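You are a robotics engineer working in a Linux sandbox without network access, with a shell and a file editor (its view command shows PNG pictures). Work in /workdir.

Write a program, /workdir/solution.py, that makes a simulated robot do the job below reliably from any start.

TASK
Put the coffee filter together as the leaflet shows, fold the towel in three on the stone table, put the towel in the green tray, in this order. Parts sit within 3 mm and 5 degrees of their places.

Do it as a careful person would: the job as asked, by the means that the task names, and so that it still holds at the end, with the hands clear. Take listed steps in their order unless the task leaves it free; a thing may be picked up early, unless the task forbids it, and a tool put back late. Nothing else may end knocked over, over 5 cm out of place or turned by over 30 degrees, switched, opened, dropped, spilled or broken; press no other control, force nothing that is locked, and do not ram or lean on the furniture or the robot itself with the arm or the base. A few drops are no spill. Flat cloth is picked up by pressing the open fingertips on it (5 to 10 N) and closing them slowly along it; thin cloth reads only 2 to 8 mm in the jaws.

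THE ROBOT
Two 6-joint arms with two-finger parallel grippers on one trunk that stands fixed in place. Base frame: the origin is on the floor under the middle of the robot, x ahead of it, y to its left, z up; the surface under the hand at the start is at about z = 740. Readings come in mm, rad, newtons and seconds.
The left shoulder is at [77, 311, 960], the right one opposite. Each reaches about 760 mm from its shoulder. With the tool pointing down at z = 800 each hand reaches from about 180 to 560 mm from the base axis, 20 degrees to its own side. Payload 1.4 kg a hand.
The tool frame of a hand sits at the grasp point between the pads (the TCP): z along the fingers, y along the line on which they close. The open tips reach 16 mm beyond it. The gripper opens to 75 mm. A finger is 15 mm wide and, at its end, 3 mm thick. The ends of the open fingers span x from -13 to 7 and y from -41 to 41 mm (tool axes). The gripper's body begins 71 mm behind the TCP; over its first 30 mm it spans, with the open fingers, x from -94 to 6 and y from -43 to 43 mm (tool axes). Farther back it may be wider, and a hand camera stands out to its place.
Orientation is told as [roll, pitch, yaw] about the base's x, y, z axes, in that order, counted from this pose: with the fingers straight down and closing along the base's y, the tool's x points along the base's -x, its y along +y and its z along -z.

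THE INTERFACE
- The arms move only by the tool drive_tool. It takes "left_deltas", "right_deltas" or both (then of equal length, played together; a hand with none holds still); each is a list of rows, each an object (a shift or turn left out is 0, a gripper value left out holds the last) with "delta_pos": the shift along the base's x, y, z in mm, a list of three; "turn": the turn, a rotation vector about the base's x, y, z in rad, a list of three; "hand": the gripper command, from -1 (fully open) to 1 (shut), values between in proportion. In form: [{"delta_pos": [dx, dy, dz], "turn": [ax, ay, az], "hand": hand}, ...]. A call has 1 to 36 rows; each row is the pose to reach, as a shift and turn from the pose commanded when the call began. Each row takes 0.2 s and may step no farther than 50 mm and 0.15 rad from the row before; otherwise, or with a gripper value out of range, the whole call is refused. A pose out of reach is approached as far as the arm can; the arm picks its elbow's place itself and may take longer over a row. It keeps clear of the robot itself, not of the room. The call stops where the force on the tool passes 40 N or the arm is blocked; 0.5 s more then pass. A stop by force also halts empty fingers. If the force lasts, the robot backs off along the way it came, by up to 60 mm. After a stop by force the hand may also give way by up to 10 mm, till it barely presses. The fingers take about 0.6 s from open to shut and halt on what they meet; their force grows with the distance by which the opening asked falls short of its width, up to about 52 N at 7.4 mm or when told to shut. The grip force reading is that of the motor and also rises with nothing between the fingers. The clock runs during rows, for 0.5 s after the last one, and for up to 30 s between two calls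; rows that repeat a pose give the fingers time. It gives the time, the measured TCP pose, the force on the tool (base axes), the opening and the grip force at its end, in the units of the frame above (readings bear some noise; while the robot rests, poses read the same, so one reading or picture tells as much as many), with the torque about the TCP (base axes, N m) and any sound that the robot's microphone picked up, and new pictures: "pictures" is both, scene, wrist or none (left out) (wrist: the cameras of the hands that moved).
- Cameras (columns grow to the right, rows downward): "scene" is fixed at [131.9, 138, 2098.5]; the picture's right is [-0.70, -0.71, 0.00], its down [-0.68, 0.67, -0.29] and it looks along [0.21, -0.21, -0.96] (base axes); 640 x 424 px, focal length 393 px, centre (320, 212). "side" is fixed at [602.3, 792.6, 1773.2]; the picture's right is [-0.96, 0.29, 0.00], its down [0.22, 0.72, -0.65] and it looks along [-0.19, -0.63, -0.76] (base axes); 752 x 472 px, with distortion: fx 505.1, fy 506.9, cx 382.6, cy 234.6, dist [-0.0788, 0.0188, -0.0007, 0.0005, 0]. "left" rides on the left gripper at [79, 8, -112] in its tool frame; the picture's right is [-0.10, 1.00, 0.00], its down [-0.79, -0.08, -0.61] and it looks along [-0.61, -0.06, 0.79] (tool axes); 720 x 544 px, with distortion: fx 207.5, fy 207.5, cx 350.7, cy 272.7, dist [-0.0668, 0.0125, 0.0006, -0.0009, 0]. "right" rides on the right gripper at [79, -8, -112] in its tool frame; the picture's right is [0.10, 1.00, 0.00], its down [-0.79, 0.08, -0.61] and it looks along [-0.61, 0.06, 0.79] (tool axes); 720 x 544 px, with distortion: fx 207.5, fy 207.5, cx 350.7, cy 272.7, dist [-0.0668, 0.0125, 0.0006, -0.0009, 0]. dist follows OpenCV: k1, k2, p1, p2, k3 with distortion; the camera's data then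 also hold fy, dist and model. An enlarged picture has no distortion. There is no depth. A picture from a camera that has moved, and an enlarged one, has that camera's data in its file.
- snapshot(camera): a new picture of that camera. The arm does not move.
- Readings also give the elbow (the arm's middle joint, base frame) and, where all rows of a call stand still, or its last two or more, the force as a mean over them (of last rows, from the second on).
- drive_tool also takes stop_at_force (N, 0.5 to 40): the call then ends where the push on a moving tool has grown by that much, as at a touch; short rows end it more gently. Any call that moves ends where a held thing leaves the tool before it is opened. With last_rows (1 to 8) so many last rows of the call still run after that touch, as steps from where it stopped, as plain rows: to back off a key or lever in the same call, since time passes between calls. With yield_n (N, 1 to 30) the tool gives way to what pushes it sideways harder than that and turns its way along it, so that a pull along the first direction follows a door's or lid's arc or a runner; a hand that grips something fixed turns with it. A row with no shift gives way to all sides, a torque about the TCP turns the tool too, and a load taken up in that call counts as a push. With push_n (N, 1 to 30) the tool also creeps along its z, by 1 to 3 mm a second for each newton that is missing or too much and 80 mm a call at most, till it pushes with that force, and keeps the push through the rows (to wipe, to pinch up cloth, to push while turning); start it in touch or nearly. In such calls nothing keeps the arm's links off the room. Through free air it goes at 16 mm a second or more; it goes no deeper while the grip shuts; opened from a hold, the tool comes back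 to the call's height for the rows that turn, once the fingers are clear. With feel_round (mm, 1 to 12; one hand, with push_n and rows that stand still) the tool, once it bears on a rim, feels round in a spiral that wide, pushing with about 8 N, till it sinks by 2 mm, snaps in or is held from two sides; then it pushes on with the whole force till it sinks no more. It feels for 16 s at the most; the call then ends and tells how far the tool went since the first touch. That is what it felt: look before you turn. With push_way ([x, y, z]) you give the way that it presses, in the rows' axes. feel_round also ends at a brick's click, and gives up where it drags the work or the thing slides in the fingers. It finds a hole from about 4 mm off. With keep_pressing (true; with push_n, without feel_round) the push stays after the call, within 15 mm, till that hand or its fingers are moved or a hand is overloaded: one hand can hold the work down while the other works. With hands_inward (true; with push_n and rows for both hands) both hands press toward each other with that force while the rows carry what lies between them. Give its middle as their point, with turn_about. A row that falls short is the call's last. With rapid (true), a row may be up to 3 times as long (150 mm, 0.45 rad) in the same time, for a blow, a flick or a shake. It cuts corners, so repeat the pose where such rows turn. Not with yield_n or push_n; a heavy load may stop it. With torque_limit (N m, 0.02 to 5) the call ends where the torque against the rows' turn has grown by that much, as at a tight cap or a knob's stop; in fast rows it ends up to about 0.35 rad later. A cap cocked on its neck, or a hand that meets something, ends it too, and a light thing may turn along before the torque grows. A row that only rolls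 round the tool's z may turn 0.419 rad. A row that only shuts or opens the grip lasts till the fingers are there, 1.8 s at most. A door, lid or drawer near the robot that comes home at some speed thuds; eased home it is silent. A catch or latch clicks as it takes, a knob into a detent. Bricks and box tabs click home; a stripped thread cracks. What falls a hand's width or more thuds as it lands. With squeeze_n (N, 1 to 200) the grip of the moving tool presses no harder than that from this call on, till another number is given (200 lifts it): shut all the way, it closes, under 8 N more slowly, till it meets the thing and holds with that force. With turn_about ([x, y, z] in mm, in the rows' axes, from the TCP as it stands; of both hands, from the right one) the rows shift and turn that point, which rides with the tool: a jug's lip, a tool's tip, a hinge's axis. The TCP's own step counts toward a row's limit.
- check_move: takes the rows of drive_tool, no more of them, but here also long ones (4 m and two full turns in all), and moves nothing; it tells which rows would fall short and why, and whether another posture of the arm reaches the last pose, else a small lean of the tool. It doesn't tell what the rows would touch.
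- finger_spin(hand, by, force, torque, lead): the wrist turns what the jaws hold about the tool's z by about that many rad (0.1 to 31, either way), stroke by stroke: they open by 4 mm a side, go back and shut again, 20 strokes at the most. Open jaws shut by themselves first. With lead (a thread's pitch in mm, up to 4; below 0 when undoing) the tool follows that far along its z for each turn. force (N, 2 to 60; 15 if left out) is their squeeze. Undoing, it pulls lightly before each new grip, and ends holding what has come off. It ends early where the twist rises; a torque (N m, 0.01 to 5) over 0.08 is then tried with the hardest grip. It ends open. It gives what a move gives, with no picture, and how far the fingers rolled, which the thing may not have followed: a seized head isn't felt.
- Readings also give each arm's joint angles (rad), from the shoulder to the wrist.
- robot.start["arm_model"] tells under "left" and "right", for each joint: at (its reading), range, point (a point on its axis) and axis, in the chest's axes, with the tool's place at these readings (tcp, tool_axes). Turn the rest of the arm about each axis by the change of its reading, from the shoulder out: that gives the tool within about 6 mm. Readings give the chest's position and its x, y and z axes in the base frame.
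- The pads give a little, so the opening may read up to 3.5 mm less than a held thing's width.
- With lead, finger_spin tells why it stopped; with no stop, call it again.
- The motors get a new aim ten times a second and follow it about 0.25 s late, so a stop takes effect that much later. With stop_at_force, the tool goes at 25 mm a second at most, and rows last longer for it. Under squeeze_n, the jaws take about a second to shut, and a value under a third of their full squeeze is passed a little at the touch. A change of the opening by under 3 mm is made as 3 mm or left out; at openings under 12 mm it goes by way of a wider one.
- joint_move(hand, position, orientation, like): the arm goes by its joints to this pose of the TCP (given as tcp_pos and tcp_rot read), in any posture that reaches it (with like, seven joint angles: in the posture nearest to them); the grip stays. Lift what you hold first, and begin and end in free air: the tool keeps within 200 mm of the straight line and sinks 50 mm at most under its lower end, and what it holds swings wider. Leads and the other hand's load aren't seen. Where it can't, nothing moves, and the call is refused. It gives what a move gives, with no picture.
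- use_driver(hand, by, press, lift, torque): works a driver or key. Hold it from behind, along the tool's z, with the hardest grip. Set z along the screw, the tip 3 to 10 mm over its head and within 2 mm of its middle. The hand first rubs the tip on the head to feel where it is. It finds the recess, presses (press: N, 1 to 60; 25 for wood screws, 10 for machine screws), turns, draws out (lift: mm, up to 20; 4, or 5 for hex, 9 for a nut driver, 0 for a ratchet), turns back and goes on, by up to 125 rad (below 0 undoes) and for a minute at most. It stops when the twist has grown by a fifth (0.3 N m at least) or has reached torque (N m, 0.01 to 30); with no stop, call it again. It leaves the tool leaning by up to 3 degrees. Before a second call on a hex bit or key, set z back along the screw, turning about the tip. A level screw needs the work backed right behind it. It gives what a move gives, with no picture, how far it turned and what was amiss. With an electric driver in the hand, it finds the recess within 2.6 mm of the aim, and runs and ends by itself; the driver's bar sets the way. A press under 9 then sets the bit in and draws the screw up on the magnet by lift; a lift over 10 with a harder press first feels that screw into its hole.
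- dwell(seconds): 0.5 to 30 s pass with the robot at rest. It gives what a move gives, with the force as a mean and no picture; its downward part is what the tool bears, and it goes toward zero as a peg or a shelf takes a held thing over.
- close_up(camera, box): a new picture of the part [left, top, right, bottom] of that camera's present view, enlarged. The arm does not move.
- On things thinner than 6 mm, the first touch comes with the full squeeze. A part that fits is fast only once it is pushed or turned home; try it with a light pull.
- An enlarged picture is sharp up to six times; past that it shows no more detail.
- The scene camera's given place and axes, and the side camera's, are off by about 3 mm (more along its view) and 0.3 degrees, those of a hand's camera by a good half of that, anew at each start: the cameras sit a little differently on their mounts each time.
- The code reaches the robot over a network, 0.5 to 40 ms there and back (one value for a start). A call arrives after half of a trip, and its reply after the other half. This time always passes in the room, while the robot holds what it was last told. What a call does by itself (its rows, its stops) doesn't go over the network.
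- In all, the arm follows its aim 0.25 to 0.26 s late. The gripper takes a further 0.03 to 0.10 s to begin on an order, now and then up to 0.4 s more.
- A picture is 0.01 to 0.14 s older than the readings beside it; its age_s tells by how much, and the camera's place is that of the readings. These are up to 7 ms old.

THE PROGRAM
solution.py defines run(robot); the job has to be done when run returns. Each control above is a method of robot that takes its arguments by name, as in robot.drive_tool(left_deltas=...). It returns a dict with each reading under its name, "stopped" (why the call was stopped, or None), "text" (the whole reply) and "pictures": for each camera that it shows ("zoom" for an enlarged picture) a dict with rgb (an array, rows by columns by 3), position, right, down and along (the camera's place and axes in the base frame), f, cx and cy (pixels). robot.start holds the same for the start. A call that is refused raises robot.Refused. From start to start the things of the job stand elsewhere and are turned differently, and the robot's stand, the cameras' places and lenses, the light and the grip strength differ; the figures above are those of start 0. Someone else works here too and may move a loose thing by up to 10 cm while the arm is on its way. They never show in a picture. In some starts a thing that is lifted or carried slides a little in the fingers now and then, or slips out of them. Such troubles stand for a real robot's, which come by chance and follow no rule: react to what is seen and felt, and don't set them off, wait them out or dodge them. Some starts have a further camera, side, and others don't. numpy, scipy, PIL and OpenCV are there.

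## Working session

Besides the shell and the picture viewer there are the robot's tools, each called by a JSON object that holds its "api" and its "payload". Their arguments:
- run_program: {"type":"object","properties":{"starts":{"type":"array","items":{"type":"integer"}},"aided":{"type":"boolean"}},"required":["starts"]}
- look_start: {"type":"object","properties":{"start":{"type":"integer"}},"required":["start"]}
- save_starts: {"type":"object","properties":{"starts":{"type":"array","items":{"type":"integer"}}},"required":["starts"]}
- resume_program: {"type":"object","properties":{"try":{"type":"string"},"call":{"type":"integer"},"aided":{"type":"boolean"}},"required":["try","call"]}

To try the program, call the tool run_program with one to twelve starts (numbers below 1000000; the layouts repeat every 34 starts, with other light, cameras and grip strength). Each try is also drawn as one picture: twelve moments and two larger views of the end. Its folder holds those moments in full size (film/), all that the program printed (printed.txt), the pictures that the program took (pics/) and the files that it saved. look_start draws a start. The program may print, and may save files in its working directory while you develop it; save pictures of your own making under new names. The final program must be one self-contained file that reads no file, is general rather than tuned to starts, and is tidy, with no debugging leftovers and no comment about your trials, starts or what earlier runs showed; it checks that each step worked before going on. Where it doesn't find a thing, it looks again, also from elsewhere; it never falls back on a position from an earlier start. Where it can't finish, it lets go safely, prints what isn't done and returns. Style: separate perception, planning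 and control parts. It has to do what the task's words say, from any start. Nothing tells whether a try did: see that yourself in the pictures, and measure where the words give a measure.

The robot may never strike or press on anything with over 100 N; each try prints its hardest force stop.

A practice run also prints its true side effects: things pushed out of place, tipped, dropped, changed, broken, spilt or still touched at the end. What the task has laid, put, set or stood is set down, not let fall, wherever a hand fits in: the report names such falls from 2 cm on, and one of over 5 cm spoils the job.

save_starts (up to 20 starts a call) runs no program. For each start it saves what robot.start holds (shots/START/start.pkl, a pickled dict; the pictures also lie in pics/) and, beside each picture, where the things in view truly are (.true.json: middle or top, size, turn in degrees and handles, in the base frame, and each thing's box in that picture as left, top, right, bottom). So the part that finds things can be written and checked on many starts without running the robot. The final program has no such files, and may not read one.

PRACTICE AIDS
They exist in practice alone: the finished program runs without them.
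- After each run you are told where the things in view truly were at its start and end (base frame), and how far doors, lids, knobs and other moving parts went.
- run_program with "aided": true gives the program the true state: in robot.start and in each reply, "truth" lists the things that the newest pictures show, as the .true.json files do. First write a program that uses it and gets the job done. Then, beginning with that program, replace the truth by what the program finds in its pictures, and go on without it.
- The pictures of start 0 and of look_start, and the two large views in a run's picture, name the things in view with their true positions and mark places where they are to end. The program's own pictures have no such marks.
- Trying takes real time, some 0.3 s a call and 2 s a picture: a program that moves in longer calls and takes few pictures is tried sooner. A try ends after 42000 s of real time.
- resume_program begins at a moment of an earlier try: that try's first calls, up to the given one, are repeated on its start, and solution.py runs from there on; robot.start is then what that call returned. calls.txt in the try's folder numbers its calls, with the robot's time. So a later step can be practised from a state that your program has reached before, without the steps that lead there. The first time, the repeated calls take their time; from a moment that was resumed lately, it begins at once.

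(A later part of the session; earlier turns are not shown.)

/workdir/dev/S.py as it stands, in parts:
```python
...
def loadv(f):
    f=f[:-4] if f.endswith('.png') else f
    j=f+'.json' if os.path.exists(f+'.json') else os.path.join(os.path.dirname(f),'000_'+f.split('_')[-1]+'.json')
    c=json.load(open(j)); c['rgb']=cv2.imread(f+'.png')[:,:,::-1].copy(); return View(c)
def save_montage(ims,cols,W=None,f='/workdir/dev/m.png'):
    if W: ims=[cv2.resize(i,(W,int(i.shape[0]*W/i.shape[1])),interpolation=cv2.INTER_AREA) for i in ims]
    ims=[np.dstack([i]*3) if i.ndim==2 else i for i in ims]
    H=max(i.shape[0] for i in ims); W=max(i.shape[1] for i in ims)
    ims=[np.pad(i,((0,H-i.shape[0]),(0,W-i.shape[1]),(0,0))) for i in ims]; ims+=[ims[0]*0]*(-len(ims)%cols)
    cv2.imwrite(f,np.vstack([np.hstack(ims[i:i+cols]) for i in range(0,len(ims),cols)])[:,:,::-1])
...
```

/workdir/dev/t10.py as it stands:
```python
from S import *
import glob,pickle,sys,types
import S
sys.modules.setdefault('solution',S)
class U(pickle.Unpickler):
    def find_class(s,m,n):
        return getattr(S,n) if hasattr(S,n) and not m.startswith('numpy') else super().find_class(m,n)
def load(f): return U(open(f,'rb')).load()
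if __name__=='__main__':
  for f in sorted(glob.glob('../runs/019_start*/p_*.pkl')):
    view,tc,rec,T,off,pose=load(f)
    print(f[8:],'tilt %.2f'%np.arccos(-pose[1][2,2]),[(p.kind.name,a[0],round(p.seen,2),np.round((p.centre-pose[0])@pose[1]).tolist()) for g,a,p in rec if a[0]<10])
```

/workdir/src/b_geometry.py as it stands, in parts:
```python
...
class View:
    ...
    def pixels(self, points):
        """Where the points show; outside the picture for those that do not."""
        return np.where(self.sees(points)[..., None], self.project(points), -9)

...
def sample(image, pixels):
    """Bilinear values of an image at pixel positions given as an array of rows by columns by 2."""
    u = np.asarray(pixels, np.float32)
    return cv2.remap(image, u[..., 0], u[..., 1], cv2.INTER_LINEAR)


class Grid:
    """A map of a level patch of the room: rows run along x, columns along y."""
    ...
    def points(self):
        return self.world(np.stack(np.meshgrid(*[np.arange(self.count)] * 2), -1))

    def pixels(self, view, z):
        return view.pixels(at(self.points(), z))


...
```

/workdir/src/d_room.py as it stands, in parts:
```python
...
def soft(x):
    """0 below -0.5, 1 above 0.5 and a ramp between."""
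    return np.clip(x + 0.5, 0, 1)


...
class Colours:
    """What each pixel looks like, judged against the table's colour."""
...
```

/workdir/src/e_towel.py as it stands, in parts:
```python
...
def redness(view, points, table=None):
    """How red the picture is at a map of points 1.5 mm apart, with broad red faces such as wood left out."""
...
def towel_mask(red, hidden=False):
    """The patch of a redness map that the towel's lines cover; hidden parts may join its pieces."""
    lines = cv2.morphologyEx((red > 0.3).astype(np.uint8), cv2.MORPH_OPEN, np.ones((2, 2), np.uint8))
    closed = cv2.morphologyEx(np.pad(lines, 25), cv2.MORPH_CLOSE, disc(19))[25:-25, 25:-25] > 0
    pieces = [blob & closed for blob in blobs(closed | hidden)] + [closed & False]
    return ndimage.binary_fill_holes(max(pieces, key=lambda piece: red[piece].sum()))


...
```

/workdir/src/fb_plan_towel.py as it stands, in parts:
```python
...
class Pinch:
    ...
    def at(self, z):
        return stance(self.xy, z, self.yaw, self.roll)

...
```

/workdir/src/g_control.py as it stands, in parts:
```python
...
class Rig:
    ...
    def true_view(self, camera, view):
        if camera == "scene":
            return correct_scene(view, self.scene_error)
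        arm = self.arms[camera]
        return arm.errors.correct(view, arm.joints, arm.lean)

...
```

```bash
cd /workdir/dev; cat > t34.py <<'EOF'
from t10 import *
J=load(sorted(glob.glob('../runs/032_start39/trouble_*.pkl'))[0]); B=J.bench
v=J.rig.true_view('scene',loadv('../runs/032_start39/pics/294_scene.png'))
g=Grid((460,-211),200,1.5); P=at(g.points(),742); c=Colours(v,B.table_colours['scene'],1.0)
raw=sample((c.red+0.4*c.blue)*soft((c.relative[...,0]-0.25)/0.15),v.pixels(P)); red=redness(v,P,B.table_colours['scene'])
print(B.table_colours['scene'],raw.max(),(raw>.3).sum(),(red>.3).sum())
g8=lambda a:np.clip(a*255,0,255).astype(np.uint8)
save_montage([sample(v.rgb,v.pixels(P)),g8(raw),g8(raw>.14),g8(red),g8(towel_mask(red)*1.)],5,300)
EOF
python3 t34.py; sed -n 75,162p ../src/d_room.py
```

```text
[105.  97.  88.] 0.8543474 1218 1218
    own, normals, points = own[seen], normals[seen], points[seen]
    if not len(own):
        return own, np.zeros((0, 2)), np.zeros((0, 2))
    pixels = view.project(points)
    along = view.project(placed(own + np.cross(UP, normals), place)) - pixels
    across = np.c_[-along[:, 1], along[:, 0]] / np.linalg.norm(along, axis=1, keepdims=True)
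    across *= np.sign(np.sum((view.project(placed(own + normals, place)) - pixels) * across, 1))[:, None]
    span, offsets = 10, np.arange(-search - 5, search + 5.1, 0.5)
    lines = pixels[:, None] + across[:, None] * offsets[None, :, None]
    slab = np.cumsum(sample(getattr(colours, name), lines), 1) / span
    table = np.cumsum(sample(colours.table, lines), 1) / span
    score = ((2 * slab[:, span:-span] - slab[:, :-2 * span] - slab[:, 2 * span:])
             * (table[:, 2 * span:] - table[:, span:-span] > 0.25))
    good, best = score.max(1) > 0.4, score.argmax(1) + span
    tint = sample(colours.relative[..., 0] - colours.relative[..., 1], lines) * (1 if name == "board" else -1)
    near = best[:, None] + np.arange(-5, 6)
    drop = np.maximum(-np.take_along_axis(np.diff(tint, axis=1), near, 1), 0) ** 2 + 1e-9
    shift = np.sum(drop * (offsets[near] + 0.25), 1) / drop.sum(1)
    return own[good], (pixels + across * shift[:, None])[good], across[good]


def outline_error(view, place, match):
    own, pixels, across = match
    return np.sum((view.project(placed(own, place)) - pixels) * across, 1)


def find_slab(view, name):
    """The place (x, y, direction) of the tray or the board in a picture from above, or None."""
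    (length, width), top, _ = SLABS[name]
    colours, grid = Colours(view), Grid((430, -100), 560, 5)
    pixels = grid.pixels(view, top)
    slab, table = sample(getattr(colours, name), pixels), sample(colours.table, pixels)
    reach = int(length / 2 + 50) // grid.step
    local = np.stack(np.meshgrid(*[np.arange(-reach, reach + 1)] * 2), -1)[..., ::-1] * grid.step
    best, place = 0.0, None
    for angle in np.radians(np.arange(-90, 90, 4)):
        distance = Rect((0, 0), angle, length, width).distance(local)
        inside, around = (distance < 0).astype(np.float32), ((distance > 4) & (distance < 30)).astype(np.float32)
        score = (cv2.filter2D(slab - 0.5 * table, -1, inside / inside.sum(), borderType=cv2.BORDER_CONSTANT)
                 + cv2.filter2D(0.5 * table - slab, -1, around / around.sum(), borderType=cv2.BORDER_CONSTANT))
        _, value, _, cell = cv2.minMaxLoc(score)
        if value > best:
            best, place = value, np.r_[grid.world(cell), angle]
    if best < 0.45:
        return None
    for search in (8, 4, 3):
        match = match_outline(view, colours, name, place, search)
        if len(match[0]) < 20:
            return None
        place = fit(lambda x: outline_error(view, x, match), place, place, [10, 10, 0.1], 1.0)
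    return place


def calibrate(kinematics, scene_views, hand_shots, places):
    """Both arms' errors and the scene camera's error, from views of the tray and the board.

    hand_shots are (view, side, joint readings, lean); places are the slabs' rough places.
    Also gives the slabs' places and the misfit of each camera's edge points.
    """
    names = list(places)
    cameras = ["scene"] * len(scene_views) + [side for _, side, _, _ in hand_shots]
    colours = [Colours(view) for view in scene_views + [shot[0] for shot in hand_shots]]
    mean = np.r_[ArmErrors.MEAN, ArmErrors.MEAN, np.zeros(9), np.concatenate([places[name] for name in names])]
    spread = np.r_[ArmErrors.SPREAD, ArmErrors.SPREAD, 3, 3, 5, [0.005] * 3, [0.5] * 3, [30, 30, 0.1] * len(names)]

    def unpack(x):
        arms = {side: ArmErrors(kinematics[side], x[8 * i:8 * i + 8]) for i, side in enumerate(SIDES)}
        views = ([correct_scene(view, x[16:22]) for view in scene_views]
                 + [arms[side].correct(view, q, lean) for view, side, q, lean in hand_shots])
        return arms, views, dict(zip(names, x[25:].reshape(-1, 3)))

    def errors(x):
        _, views, slabs = unpack(x)
        edge_bias = dict(zip(SIDES + ("scene",), x[22:25]))
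        return [np.concatenate([outline_error(view, slabs[name], match[name]) for name in names]) - edge_bias[camera]
                for view, match, camera in zip(views, matches, cameras)]

    x = mean
    for search, scale in ((40, 16.0), (25, 8.0), (12, 4.0), (6, 2.5), (4, 2.0)):
        _, views, slabs = unpack(x)
        matches = [{name: match_outline(view, tint, name, slabs[name], 5 if camera == "scene" else search)
                    for name in names} for view, tint, camera in zip(views, colours, cameras)]
        weights = [3.0 if camera == "scene" else 1.0 for camera in cameras]
        x = fit(lambda x: np.concatenate([w * e for w, e in zip(weights, errors(x))]), x, mean, spread / 2, scale, 3)
    misfit = {camera: np.abs(np.concatenate([e for e, c in zip(errors(x), cameras) if c == camera]))
              for camera in set(cameras)}
    arms, _, slabs = unpack(x)
    return arms, x[16:22], slabs, misfit
```

View /workdir/dev/m.png

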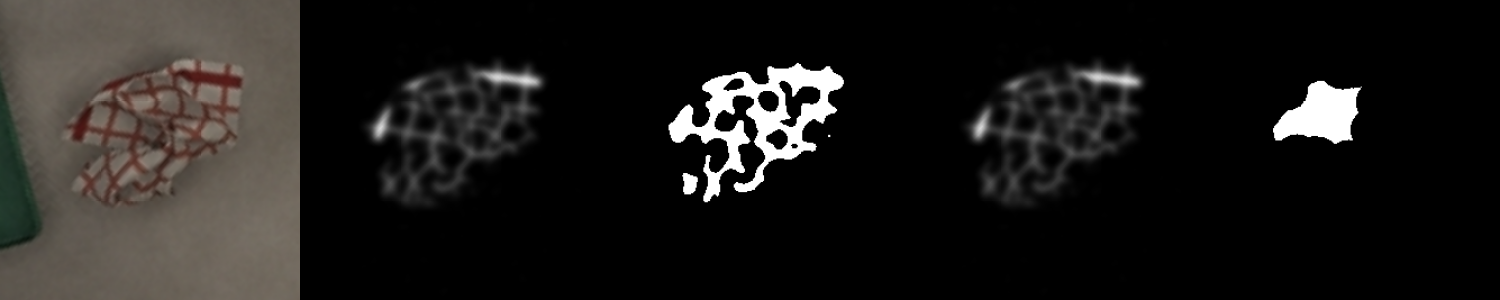

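```bash
cd /workdir/dev; cat ed.py; sed -n 1,200p ../src/l_filter_job.py
```

```text
def sub(f,a,b):
    f='/workdir/src/'+f if '/' not in f else f
    s=open(f).read(); assert s.count(a)>=1,(f,a); open(f,'w').write(s.replace(a,b))
def between(f,a,b,new):
    f='/workdir/src/'+f if '/' not in f else f
    s=open(f).read(); i=s.index(a); j=s.index(b,i) if b else len(s); open(f,'w').write(s[:i]+new+s[j:])


# ======================================================================== the job: the filter

def best_worth(row):
    return max(map(by_worth, row.values()), default=-np.inf)


class FilterJob:
    """Stack the chamber on the cup, lower the plunger into it and put the lid on."""

    ORDER = (CUP, CHAMBER, PLUNGER, LID)
    TOPS = (None, CUP, CHAMBER, CHAMBER, LID)

    def __init__(self, bench):
        self.bench, self.rig = bench, bench.rig
        self.planner = FilterPlanner(bench.room, self.rig.arms)
        self.arm = self.planner.arm
        self.side = self.arm.side
        self.loose, self.cup, self.built, self.sited = {}, None, 0, False

    def run(self):
        for _ in range(14):
            if not self.loose:
                self.survey()
            if self.built < 4 and not self.advance():
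                self.loose = {}
            if self.built == 4:
                self.bench.posts = [self.top().post()]
                return
        raise Failure(f"the {self.ORDER[self.built].name} does not go into its place")

    def advance(self):
        """Bring the next part to its place, or nearer to it; tells whether all is still known."""
        planner, part = self.planner, self.loose[self.ORDER[self.built]]
        others = self.others(part.kind)
        if part.kind is CUP:
            fit_to_build = planner.can_build(part, others)
            limit = np.inf if not fit_to_build else -1 if self.sited else planner.drawback(part) - 25
            move = self.relocation(part, lambda spot: planner.drawback(spot) < limit and planner.can_build(spot, others))
            if move or not fit_to_build:
                self.sited = True
                return self.relocate(part, move)
            self.book(part)
            return True
        goal = seated(part.kind, self.cup)
        attitudes = self.grasp(part, goal)
        if attitudes is None:
            return self.relocate(part, self.relocation(part, lambda spot: len(planner.grasps(spot, goal, others)) > 8))
        return self.add(part, *attitudes)

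    # ---- what stands where

    def top(self):
        return seated(self.TOPS[self.built], self.cup)

    def others(self, kind):
        return [part for part in self.loose.values() if part.kind is not kind] + ([self.top()] if self.built else [])

    def safe_z(self):
        return max([part.post()[3] for part in self.others(None)] + [BOARD_Z + CHAMBER.height + 8]) + 22

    def restack(self, top):
        """Take the place of the whole stack from that of its top part."""
        self.cup = Part(CUP, top.point(CUP.level - top.kind.seat), top.axis)

    def book(self, top):
        self.loose.pop(self.ORDER[self.built], None)
        self.built += 1
        self.restack(top)

    def look(self, middle, radius):
        return Sight(self.rig.close_up(self.side, around(middle, radius)), self.bench.table_colours[self.side])

    def look_at(self, part, reach):
        return self.look(part.centre, part.kind.radius + reach + 12).track(part, reach, 4.0, 0.1)

    def viewpoints(self, point, count):
        """Take the hand to one place after another from which it sees a point."""
        for route in itertools.islice(self.planner.look_routes(point, self.safe_z() + 25, self.others(None)), count):
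            if self.rig.play(route.paths({self.side: FULL_OPENING})):
                yield

    def sightings(self):
        """Rays to round steel faces: from the scene camera, then from the hand at several places."""
        board, colours = self.planner.board, self.bench.table_colours
        self.bench.park()
        sight = Sight(self.rig.close_up("scene", around(at(board.middle, BOARD_Z), 250)), colours["scene"])
        yield sight.view.position, sight.discs(board.middle)
        for along in (-110, 0, 110):
            for _ in self.viewpoints(at(board.point(along, 0), BOARD_Z + 70), 1):
                sight = Sight(self.rig.picture(self.side), colours[self.side])
                yield sight.view.position, sight.discs(board.middle)

    def identify(self, eye, ray, roles):
        """For each role (a kind and the height of its foot), the worth and the fit of the round face on a ray."""
        guesses = [Part(kind, eye + ray * (BOARD_Z - 2 + foot + kind.level - eye[2]) / ray[2]) for kind, foot in roles]
        middle = np.mean([guess.centre for guess in guesses], axis=0)
        rows = []
        for _ in self.viewpoints(middle, 3):
            sight = self.look(middle, 80)
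            fits = [sight.track(guess, 11.0, 8.0, 0.25) for guess in guesses]
            rows.append({role: (self.planner.likeness(part, role[1]), part) for role, part in zip(roles, fits)})
            if best_worth(rows[-1]) > 0.6 or len(rows) > 1 and max(part.seen for part in fits) < 0.15:
                break
        return max(rows, key=best_worth, default={})

    def roles(self, built):
        """What is to be seen when so many parts are in place: the loose ones and the top of the stack."""
        top = [(self.TOPS[built], self.TOPS[built].seat)] if built else []
        return [(kind, 0.0) for kind in self.ORDER[built:]] + top

    def survey(self):
        """Find the loose parts and the stack, on which the next part may have come to lie."""
        states = [self.built, self.built + 1] if self.built > 1 else [0, 2] if self.built else [0]
        roles, rows = list(dict.fromkeys(role for built in states for role in self.roles(built))), []
        for eye, rays in self.sightings():
            for ray in rays:
                if any(norm(np.cross(max(row.values(), key=by_worth)[1].centre - eye, ray)) < 22 for row in rows):
                    continue
                row = self.identify(eye, ray, roles)
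                if best_worth(row) > 0.3:
                    rows.append(row)
                    if self.adopt(states[0], rows):
                        return
            if self.adopt(states[-1], rows):
                return
        raise Failure("a part of the filter is not to be found upright")

    def adopt(self, built, rows):
        """Take it that so many parts are in place, if the faces found bear that out."""
        roles = self.roles(built)
        choices = [[row[role] for row, role in zip(order, roles)] for order in itertools.permutations(rows, len(roles))]
        best = max(choices, key=lambda choice: sum(map(by_worth, choice)), default=None)
        if best is None or min(map(by_worth, best)) < 0.2:
            return False
        parts = [part for _, part in best]
        if built > self.built and not self.in_place(self.ORDER[built - 1], parts[-1]):
            if self.ORDER[built - 1] is PLUNGER:
                return False
            self.loose, self.cup = {part.kind: part for part in parts}, self.planner.standing(CUP, parts[-1].point(0))
            return True
        self.loose, self.built = {part.kind: part for part in parts[:4 - built]}, built
        if built:
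            self.restack(parts[-1])
        return True

    def in_place(self, kind, top):
        """Whether the part just added sits right, judged by a fit to the top of the stack."""
        ground = max(self.planner.standing(CUP, top.centre).point(0)[2], self.cup.point(0)[2])
        slant = min(top.tilt, norm(top.axis - self.cup.axis))
        if top.seen < 0.5 or slant > 0.06 or top.point(-top.kind.seat)[2] > ground + 5:
            return False
        if kind is not PLUNGER:
            return True
        plunger = Part(PLUNGER, top.point(PLUNGER.seat + PLUNGER.level - CHAMBER.seat), top.axis)
        return any(self.look(top.centre, 45).shows_knob(plunger) for _ in self.viewpoints(top.centre, 2))

    # ---- handling

    def pad(self):
        position, axes = self.arm.pose
        return position + axes @ PAD

    def placed(self, held):
        position, axes = self.arm.pose
        return held.moved(axes, position)

    def gripped(self, part):
        position, axes = self.arm.pose
        return part.moved(axes.T, -axes.T @ position)

    def holding(self, kind):
        return abs(self.arm.opening - kind.grip_width + 1.5) < 4

    def travel(self, position, axes, hanging, opening=None):
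        """Go over all parts to a pose, with something that hangs this far below the TCP."""
        z = self.safe_z() + hanging
        start, first_axes = self.arm.aim
        poses = [(at(start, max(z, start[2])), first_axes), (at(position, max(z, position[2])), axes, opening),
                 (position, axes)]
        return self.rig.play({self.side: through(self.arm.aim, poses)})

    def pick(self, part, axes):
        """Take a part and lift it; gives it in the tool's frame, or None."""
        kind, rig, side = part.kind, self.rig, self.side
        self.travel(part.point(kind.height + 22) - axes @ PAD, axes, 20, jaw_width(kind))
        found = self.look_at(part, 9.0)
        if found.seen < 0.5:
            rig.shift(side, (self.safe_z() + 25 - self.pad()[2]) * UP)
            fits = (self.look_at(part, 9.0) for _ in self.viewpoints(part.centre, 2))
            found = next((other for other in fits if other.seen >= 0.5), None)
            if found is None:
                return None
            self.travel(found.point(kind.height + 22) - axes @ PAD, axes, 20, jaw_width(kind))
        rig.nudge(side, PAD, found.point(kind.height + 22), 1.5)
        rig.shift(side, found.point(kind.grip_level) - self.pad(), stop_at_force=12.0)
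        rig.nudge(side, PAD, found.point(kind.grip_level), 1.2, 3)
        held = self.gripped(found)
        rig.stand({side: [0.0]}, squeeze_n=20.0)
```

```bash
cd /workdir/dev; sed -n 200,350p ../src/l_filter_job.py; cat ../src/fa_plan_filter.py
```

```text
        rig.stand({side: [0.0]}, squeeze_n=20.0)
        rig.stand({side: [0.0] * 2}, squeeze_n=45.0)
        rig.shift(side, 20 * found.axis)
        held = self.in_hand(held, 5.0)
        if held is None:
            self.release(kind)
        return held

    def in_hand(self, held, reach, sight=None):
        """The held part anew in the tool's frame, or None if the hand has lost it."""
        if not self.holding(held.kind):
            return None
        part = self.placed(held)
        found = (sight or self.look(part.centre, 50)).track(part, reach, reach, reach / 30, bore=held.kind in TUBES)
        return self.gripped(found) if found.seen > 0.35 else held

    def release(self, kind):
        """Open the fingers and draw them up, clear of all parts."""
        self.rig.stand({self.side: [20.0 if kind is PLUNGER else jaw_width(kind)] * 2})
        self.rig.shift(self.side, max(self.safe_z() + 12 - self.pad()[2], 30) * UP)

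    def set_down(self, held, axes, goal):
        """Stand the held part on a free spot; tells whether it stands there."""
        axes = turn_onto(axes @ held.axis, UP) @ axes
        position = goal.point(14) - axes @ held.point(0)
        if norm(goal.centre - self.placed(held).centre) > 70:
            self.travel(position, axes, held.kind.grip_level + 12)
        else:
            self.rig.move(self.side, position, axes, step=15.0)
        if self.holding(held.kind):
            self.rig.nudge(self.side, held.point(0), goal.point(10), 2.0)
            self.rig.shift(self.side, -13 * UP, stop_at_force=10.0)
        self.release(held.kind)
        self.loose[held.kind] = self.look_at(goal, 8.0)
        return self.loose[held.kind].seen > 0.5

    def grasp(self, part, goal):
        """The best attitudes for taking a part to its goal that the robot itself finds free, or None."""
        for take, give in self.planner.grasps(part, goal, self.others(part.kind))[:30]:
            grip = part.point(part.kind.grip_level - 3) - take @ PAD
            if self.rig.is_clear({self.side: [(at(grip, SAFE_Z), take, None), (grip, take, None)]}):
                return take, give
        return None

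    def relocation(self, part, suits):
        """The first spot that suits a part, with the attitudes that take it there, or None."""
        spots = filter(suits, self.planner.spots(part, self.others(part.kind)))
        for spot in itertools.islice(spots, 0, 40, 4):
            attitudes = self.grasp(part, spot)
            if attitudes:
                return spot, *attitudes
        return None

    def relocate(self, part, move):
        if move is None:
            raise Failure(f"the hand cannot bring the {part.kind.name} to a good place")
        spot, take, give = move
        held = self.pick(part, take)
        return held is not None and self.set_down(held, give, spot)

    def hover(self, held, axes, under, offset):
        """Bring the held part's foot to this offset from the stack's rim, and fit both anew.

        None stands for a part that is lost from the hand or from sight.
        """
        far = offset[2] > 15
        leeway = (9.0, 2.0, 0.01, 1.4) if far else (2.5, 0.7, 0.01, 1.1) if offset[2] > 0 else (3.0, 2.0, 0.03, 2.2)
        self.rig.move(self.side, under.centre + offset - axes @ held.point(0), axes, step=15.0)
        for _ in range(3):
            self.rig.nudge(self.side, held.point(0), under.centre + offset, 2.5 if far else 0.9)
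            if not self.holding(held.kind):
                return None, under
            rise = max(offset[2] + held.kind.level, 0) / 2
            sight = self.look(under.centre + rise * UP, 44 + rise / 2)
            if far or held.kind is CHAMBER:
                held = self.in_hand(held, 4.0, sight)
            under = sight.track(under, *leeway)
            if under.seen < 0.4:
                return held, None
            if far or norm((self.placed(held).point(0) - under.centre - offset)[:2]) < 1.0:
                break
        return held, under

    def slip_on(self, held, axes, under):
        """Lean the chamber or the lid, dip its low edge into the rim, sweep that to the wall and lower it."""
        out, up = unit(at(-axes[:2, 0], 0)), under.axis
        held, under = self.hover(held, rotation(0.09 * np.cross(UP, out)) @ axes, under, 6 * up - 4.5 * out)
        if held is not None and under is not None:
            for depth, ahead, tries in ((0.3, -4.5, 2), (1.0, 2.5, 4), (5.5, 2.5, 2)):
                self.rig.nudge(self.side, held.point(0), under.centre - depth * up + ahead * out, 1.3, tries)
            held = self.in_hand(held, 3.0)
        return held, under

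    def lower_into(self, held, axes, under):
        """Lower the plunger down the middle of the chamber till it is just over the floor."""
        held, under = self.hover(held, axes, under, 5 * under.axis)
        if held is not None and under is not None:
            floor = (PLUNGER.seat - CHAMBER.seat - CHAMBER.height) * under.axis
            self.rig.nudge(self.side, held.point(0), under.centre - 7 * under.axis, 1.5, 2)
            for depth in (0.5, 0.85, 0.85):
                way = under.centre + depth * floor - self.placed(held).point(0)
                if way[2] < -3:
                    self.rig.shift(self.side, way, stop_at_force=12.0)
            if (self.placed(held).point(0) - under.centre - floor)[2] < 15:
                held, found = self.hover(held, self.arm.aim[1], under, floor + 4 * under.axis)
                under = found or under
        return held, under

    def add(self, part, take, give):
        """Take a loose part and seat it on the stack; tells whether all is still known."""
        kind, held, under = part.kind, self.pick(part, take), self.top()
        if held is None:
            return False
        del self.loose[kind]
        self.travel(under.centre + 28 * UP - give @ held.point(0), give, kind.grip_level + 12)
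        for attempt in range(5):
            held, under = self.hover(held, turn_onto(give @ held.axis, under.axis) @ give, under, 28 * UP)
            if held is None or under is None:
                break
            self.restack(under)
            if self.built == 1 and attempt and not self.planner.stands_firm(self.cup):
                break
            insert = self.lower_into if kind is PLUNGER else self.slip_on
            held, under = insert(held, turn_onto(give @ held.axis, under.axis) @ give, under)
            if held is None or under is None:
                break
            self.restack(under)
            error = self.placed(held).point(0) - seated(kind, self.cup).point(0)
            ahead = error[:2] @ unit(-give[:2, 0])
            if error[2] < 8 if kind is PLUNGER else error[2] < 4.5 + attempt / 2 and ahead > -1:
                return self.leave(kind)
            self.rig.shift(self.side, (under.centre[2] + 20 - self.placed(held).point(0)[2]) * UP)
        if self.holding(kind):
            self.rig.shift(self.side, 25 * UP)
            self.set_down(held, take, self.planner.spots(part, self.others(kind))[0])
        else:
            self.release(kind)
        return False

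    def leave(self, kind):
        """Let go of a part on the stack and see how it sits; one that sits badly counts as loose again."""
        self.release(kind)
        top = self.look_at(seated(self.TOPS[self.built + 1], self.cup), 9.0)
        if self.in_place(kind, top):
            self.book(top)
            return True
        self.loose[kind] = top
        return top.seen > 0.5 and kind is not PLUNGER


# ======================================================================== planning: the filter

PAD = np.array([-2.0, 0.0, 9.0])
CLEARANCE = 35.0
PLATFORM_X, PLATFORM_Z = 175.0, 858.0


def jaw_width(kind):
    return min(kind.grip_width + 22, FULL_OPENING)


def post_gap(points, posts):
    """The distance of points from the posts and from the robot's platform."""
    x, y, z = np.moveaxis(points, -1, 0)
    gaps = [outside(np.hypot(x - px, y - py) - radius, z - top) for px, py, radius, top in posts]
    return np.min(gaps + [outside(x - PLATFORM_X, z - PLATFORM_Z)], axis=0)


def hand_gap(position, axes, opening, posts):
    """The least gap round a hand with its jaws at this opening."""
    half = opening / 2
    balls = np.array([(-3, half + 1, 9, 8), (-5, half + 2, -10, 11), (-10, half + 2, -38, 17), (-22, half + 2, -22, 12),
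                      (-45, half + 2, -48, 16), (-20, 25, -88, 24), (-72, 25, -88, 24), (-42, 0, -125, 62),
                      (*CAMERA, 28)])
    balls = np.r_[balls, balls * [1, -1, 1, 1]]
    middles = position[..., None, :] + np.swapaxes(axes @ balls[:, :3].T, -1, -2)
    return np.min(post_gap(middles, posts) - balls[:, 3], axis=-1)


def in_sight(position, axes, point, posts):
    """Whether the camera of a hand in this pose has a free view of a point."""
    eye = position + axes @ CAMERA
    ray = point + (eye - point)[..., None, :] * np.linspace(0.1, 0.9, 17)[:, None]
    return post_gap(ray, [post for post in posts if norm(point[:2] - post[:2]) > 20]).min(axis=-1) > 3


class FilterPlanner:
    """Chooses the cup's site, and how the hand is turned to take and to set each part."""

    TILTS = np.arange(-0.6, 1.11, 0.1)[:, None]
    TURNS = np.linspace(-1.8, 1.8, 19)

    def __init__(self, room, arms):
        self.room, self.arms, self.board = room, arms, room.board
        self.arm = min(arms.values(), key=lambda arm: norm(arm.kinematics.base - room.board.middle))

    def holds(self, part, others, lift):
        """Hand attitudes on a part, by tilt and turn, and the worth of each from its seat up to lift."""
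        yaws = self.arm.kinematics.bearing(part.centre) + self.TURNS
        axes = turn_onto(UP, part.axis) @ attitude(0.0, -self.TILTS, yaws)
        worth, posts = [], [other.post() for other in others]
        for level in (0.0, lift):
            position = part.point(part.kind.grip_level + level) - axes @ PAD
            space = np.nan_to_num(self.room.ball_space(self.arm, arm_balls(self.arm, position, axes)))
            room = np.minimum(hand_gap(position, axes, jaw_width(part.kind), posts), space - 3)
            worth.append(np.where(self.arm.reaches(position, axes) & (room > 0), np.minimum(room, 12), -np.inf))
        return axes, (np.min(worth, axis=0) + 6 * in_sight(position, axes, part.centre, posts)
                      - 20 * abs(self.TILTS - 0.3) - 2 * abs(self.TURNS))

    def grasps(self, part, goal, others):
        """Pairs of attitudes in which the hand takes a part and sets it in its goal, the best first."""
        under = [other for other in others if norm((other.centre - goal.centre)[:2]) < 20]
        entry = max([other.point(other.kind.height)[2] - goal.point(0)[2] for other in under] + [0.0])
        take, take_worth = self.holds(part, others, CLEARANCE)
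        give, give_worth = self.holds(goal, [other for other in others if other not in under], entry + CLEARANCE)
        worth = take_worth + give_worth.max(axis=1, keepdims=True)
        if under:
            worth[(self.TILTS[:, 0] < 0.15) | (self.TILTS[:, 0] > (0.75 if part.kind is CHAMBER else 0.55))] = -np.inf
        order = zip(*np.unravel_index(np.argsort(-worth, axis=None), worth.shape))
        return [(take[i, j], give[i, give_worth[i].argmax()]) for i, j in order if np.isfinite(worth[i, j])]

    def standing(self, kind, xy):
        return Part(kind, at(xy, (BOARD_Z if self.board.distance(xy) < 0 else TABLE_Z) + kind.level))

    def likeness(self, part, foot):
        """How well a fit shows, and how well its height suits a part with its foot so high over the ground."""
        ground = part.point(0) - foot * UP
        on_board = (part.tilt < 0.07 or foot) and self.board.distance(ground) < 3
        error = part.lowest - foot - (BOARD_Z if on_board else TABLE_Z)
        return part.seen - (error / 12) ** 2 - (part.tilt > 0.5)

    def stands_firm(self, cup):
        """Whether the cup stands level and clear of the board's edge, even if it is nudged outward."""
        outward = heading(self.arm.kinematics.bearing(cup.centre))
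        edges = self.board.distance(cup.point(0)[:2] + np.outer([0, 10], outward))
        return cup.tilt < 0.06 and (edges.max() < -14 or edges.min() > 30)

    def can_build(self, cup, others):
        """Whether the hand can set the other parts on the cup where it stands."""
        tilts = abs(self.TILTS[:, 0] - 0.35) < 0.2
        return self.stands_firm(cup) and all(
            np.isfinite(self.holds(seated(kind, cup), others, CLEARANCE + 25)[1][tilts]).any() for kind in (CHAMBER, LID))

    def drawback(self, cup):
        """How far a site is from the arm's steadiest reach, and how much it is in the towel's way."""
        xy = cup.point(0)[:2]
        lane_side = np.sign(self.board.local(self.room.tray.middle)[1])
        return max(abs(norm(xy - self.arm.kinematics.base) - 360) - 50, 0) + max(lane_side * self.board.local(xy)[1], 0)

    def spots(self, part, others):
        """A part as it would stand on the free spots of the board, the nearest or, for the cup, the best first."""
        spots = [self.standing(part.kind, xy) for xy in self.board.point(*np.mgrid[-125:126:8, -40:41:8].reshape(2, -1))
                 if all(norm(xy - other.post()[:2]) > other.post()[2] + part.kind.radius + 15 for other in others)]
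        return sorted(spots, key=lambda spot: norm((spot.point(0) - part.point(0))[:2])
                      + (8 * self.drawback(spot) - 2 * min(-self.board.distance(spot.centre), 35) if part.kind is CUP else 0))

    def look_routes(self, point, z, others):
        """Routes to poses from which the hand's camera looks down on a point at a slant, from several sides."""
        bearing, posts = self.arm.kinematics.bearing(point), [other.post() for other in others]
        for turn in (0, 0.8, -0.8, 1.5, -1.5):
            for back in (10, 60, -30, 110):
                way = [stance(point[:2] - back * heading(bearing + turn), z, bearing + turn)]
                route = Route(self.room, self.arms, {self.arm.side: way}, 45.0, 0.25)
                if route.lack <= 0 and in_sight(*(poses[-1] for poses in route.poses[self.arm.side]), point, posts):
                    yield route
                    break


def seated(kind, cup):
    """A part of this kind in its place on the cup."""
    return Part(kind, cup.point(kind.seat + kind.level), cup.axis)
```

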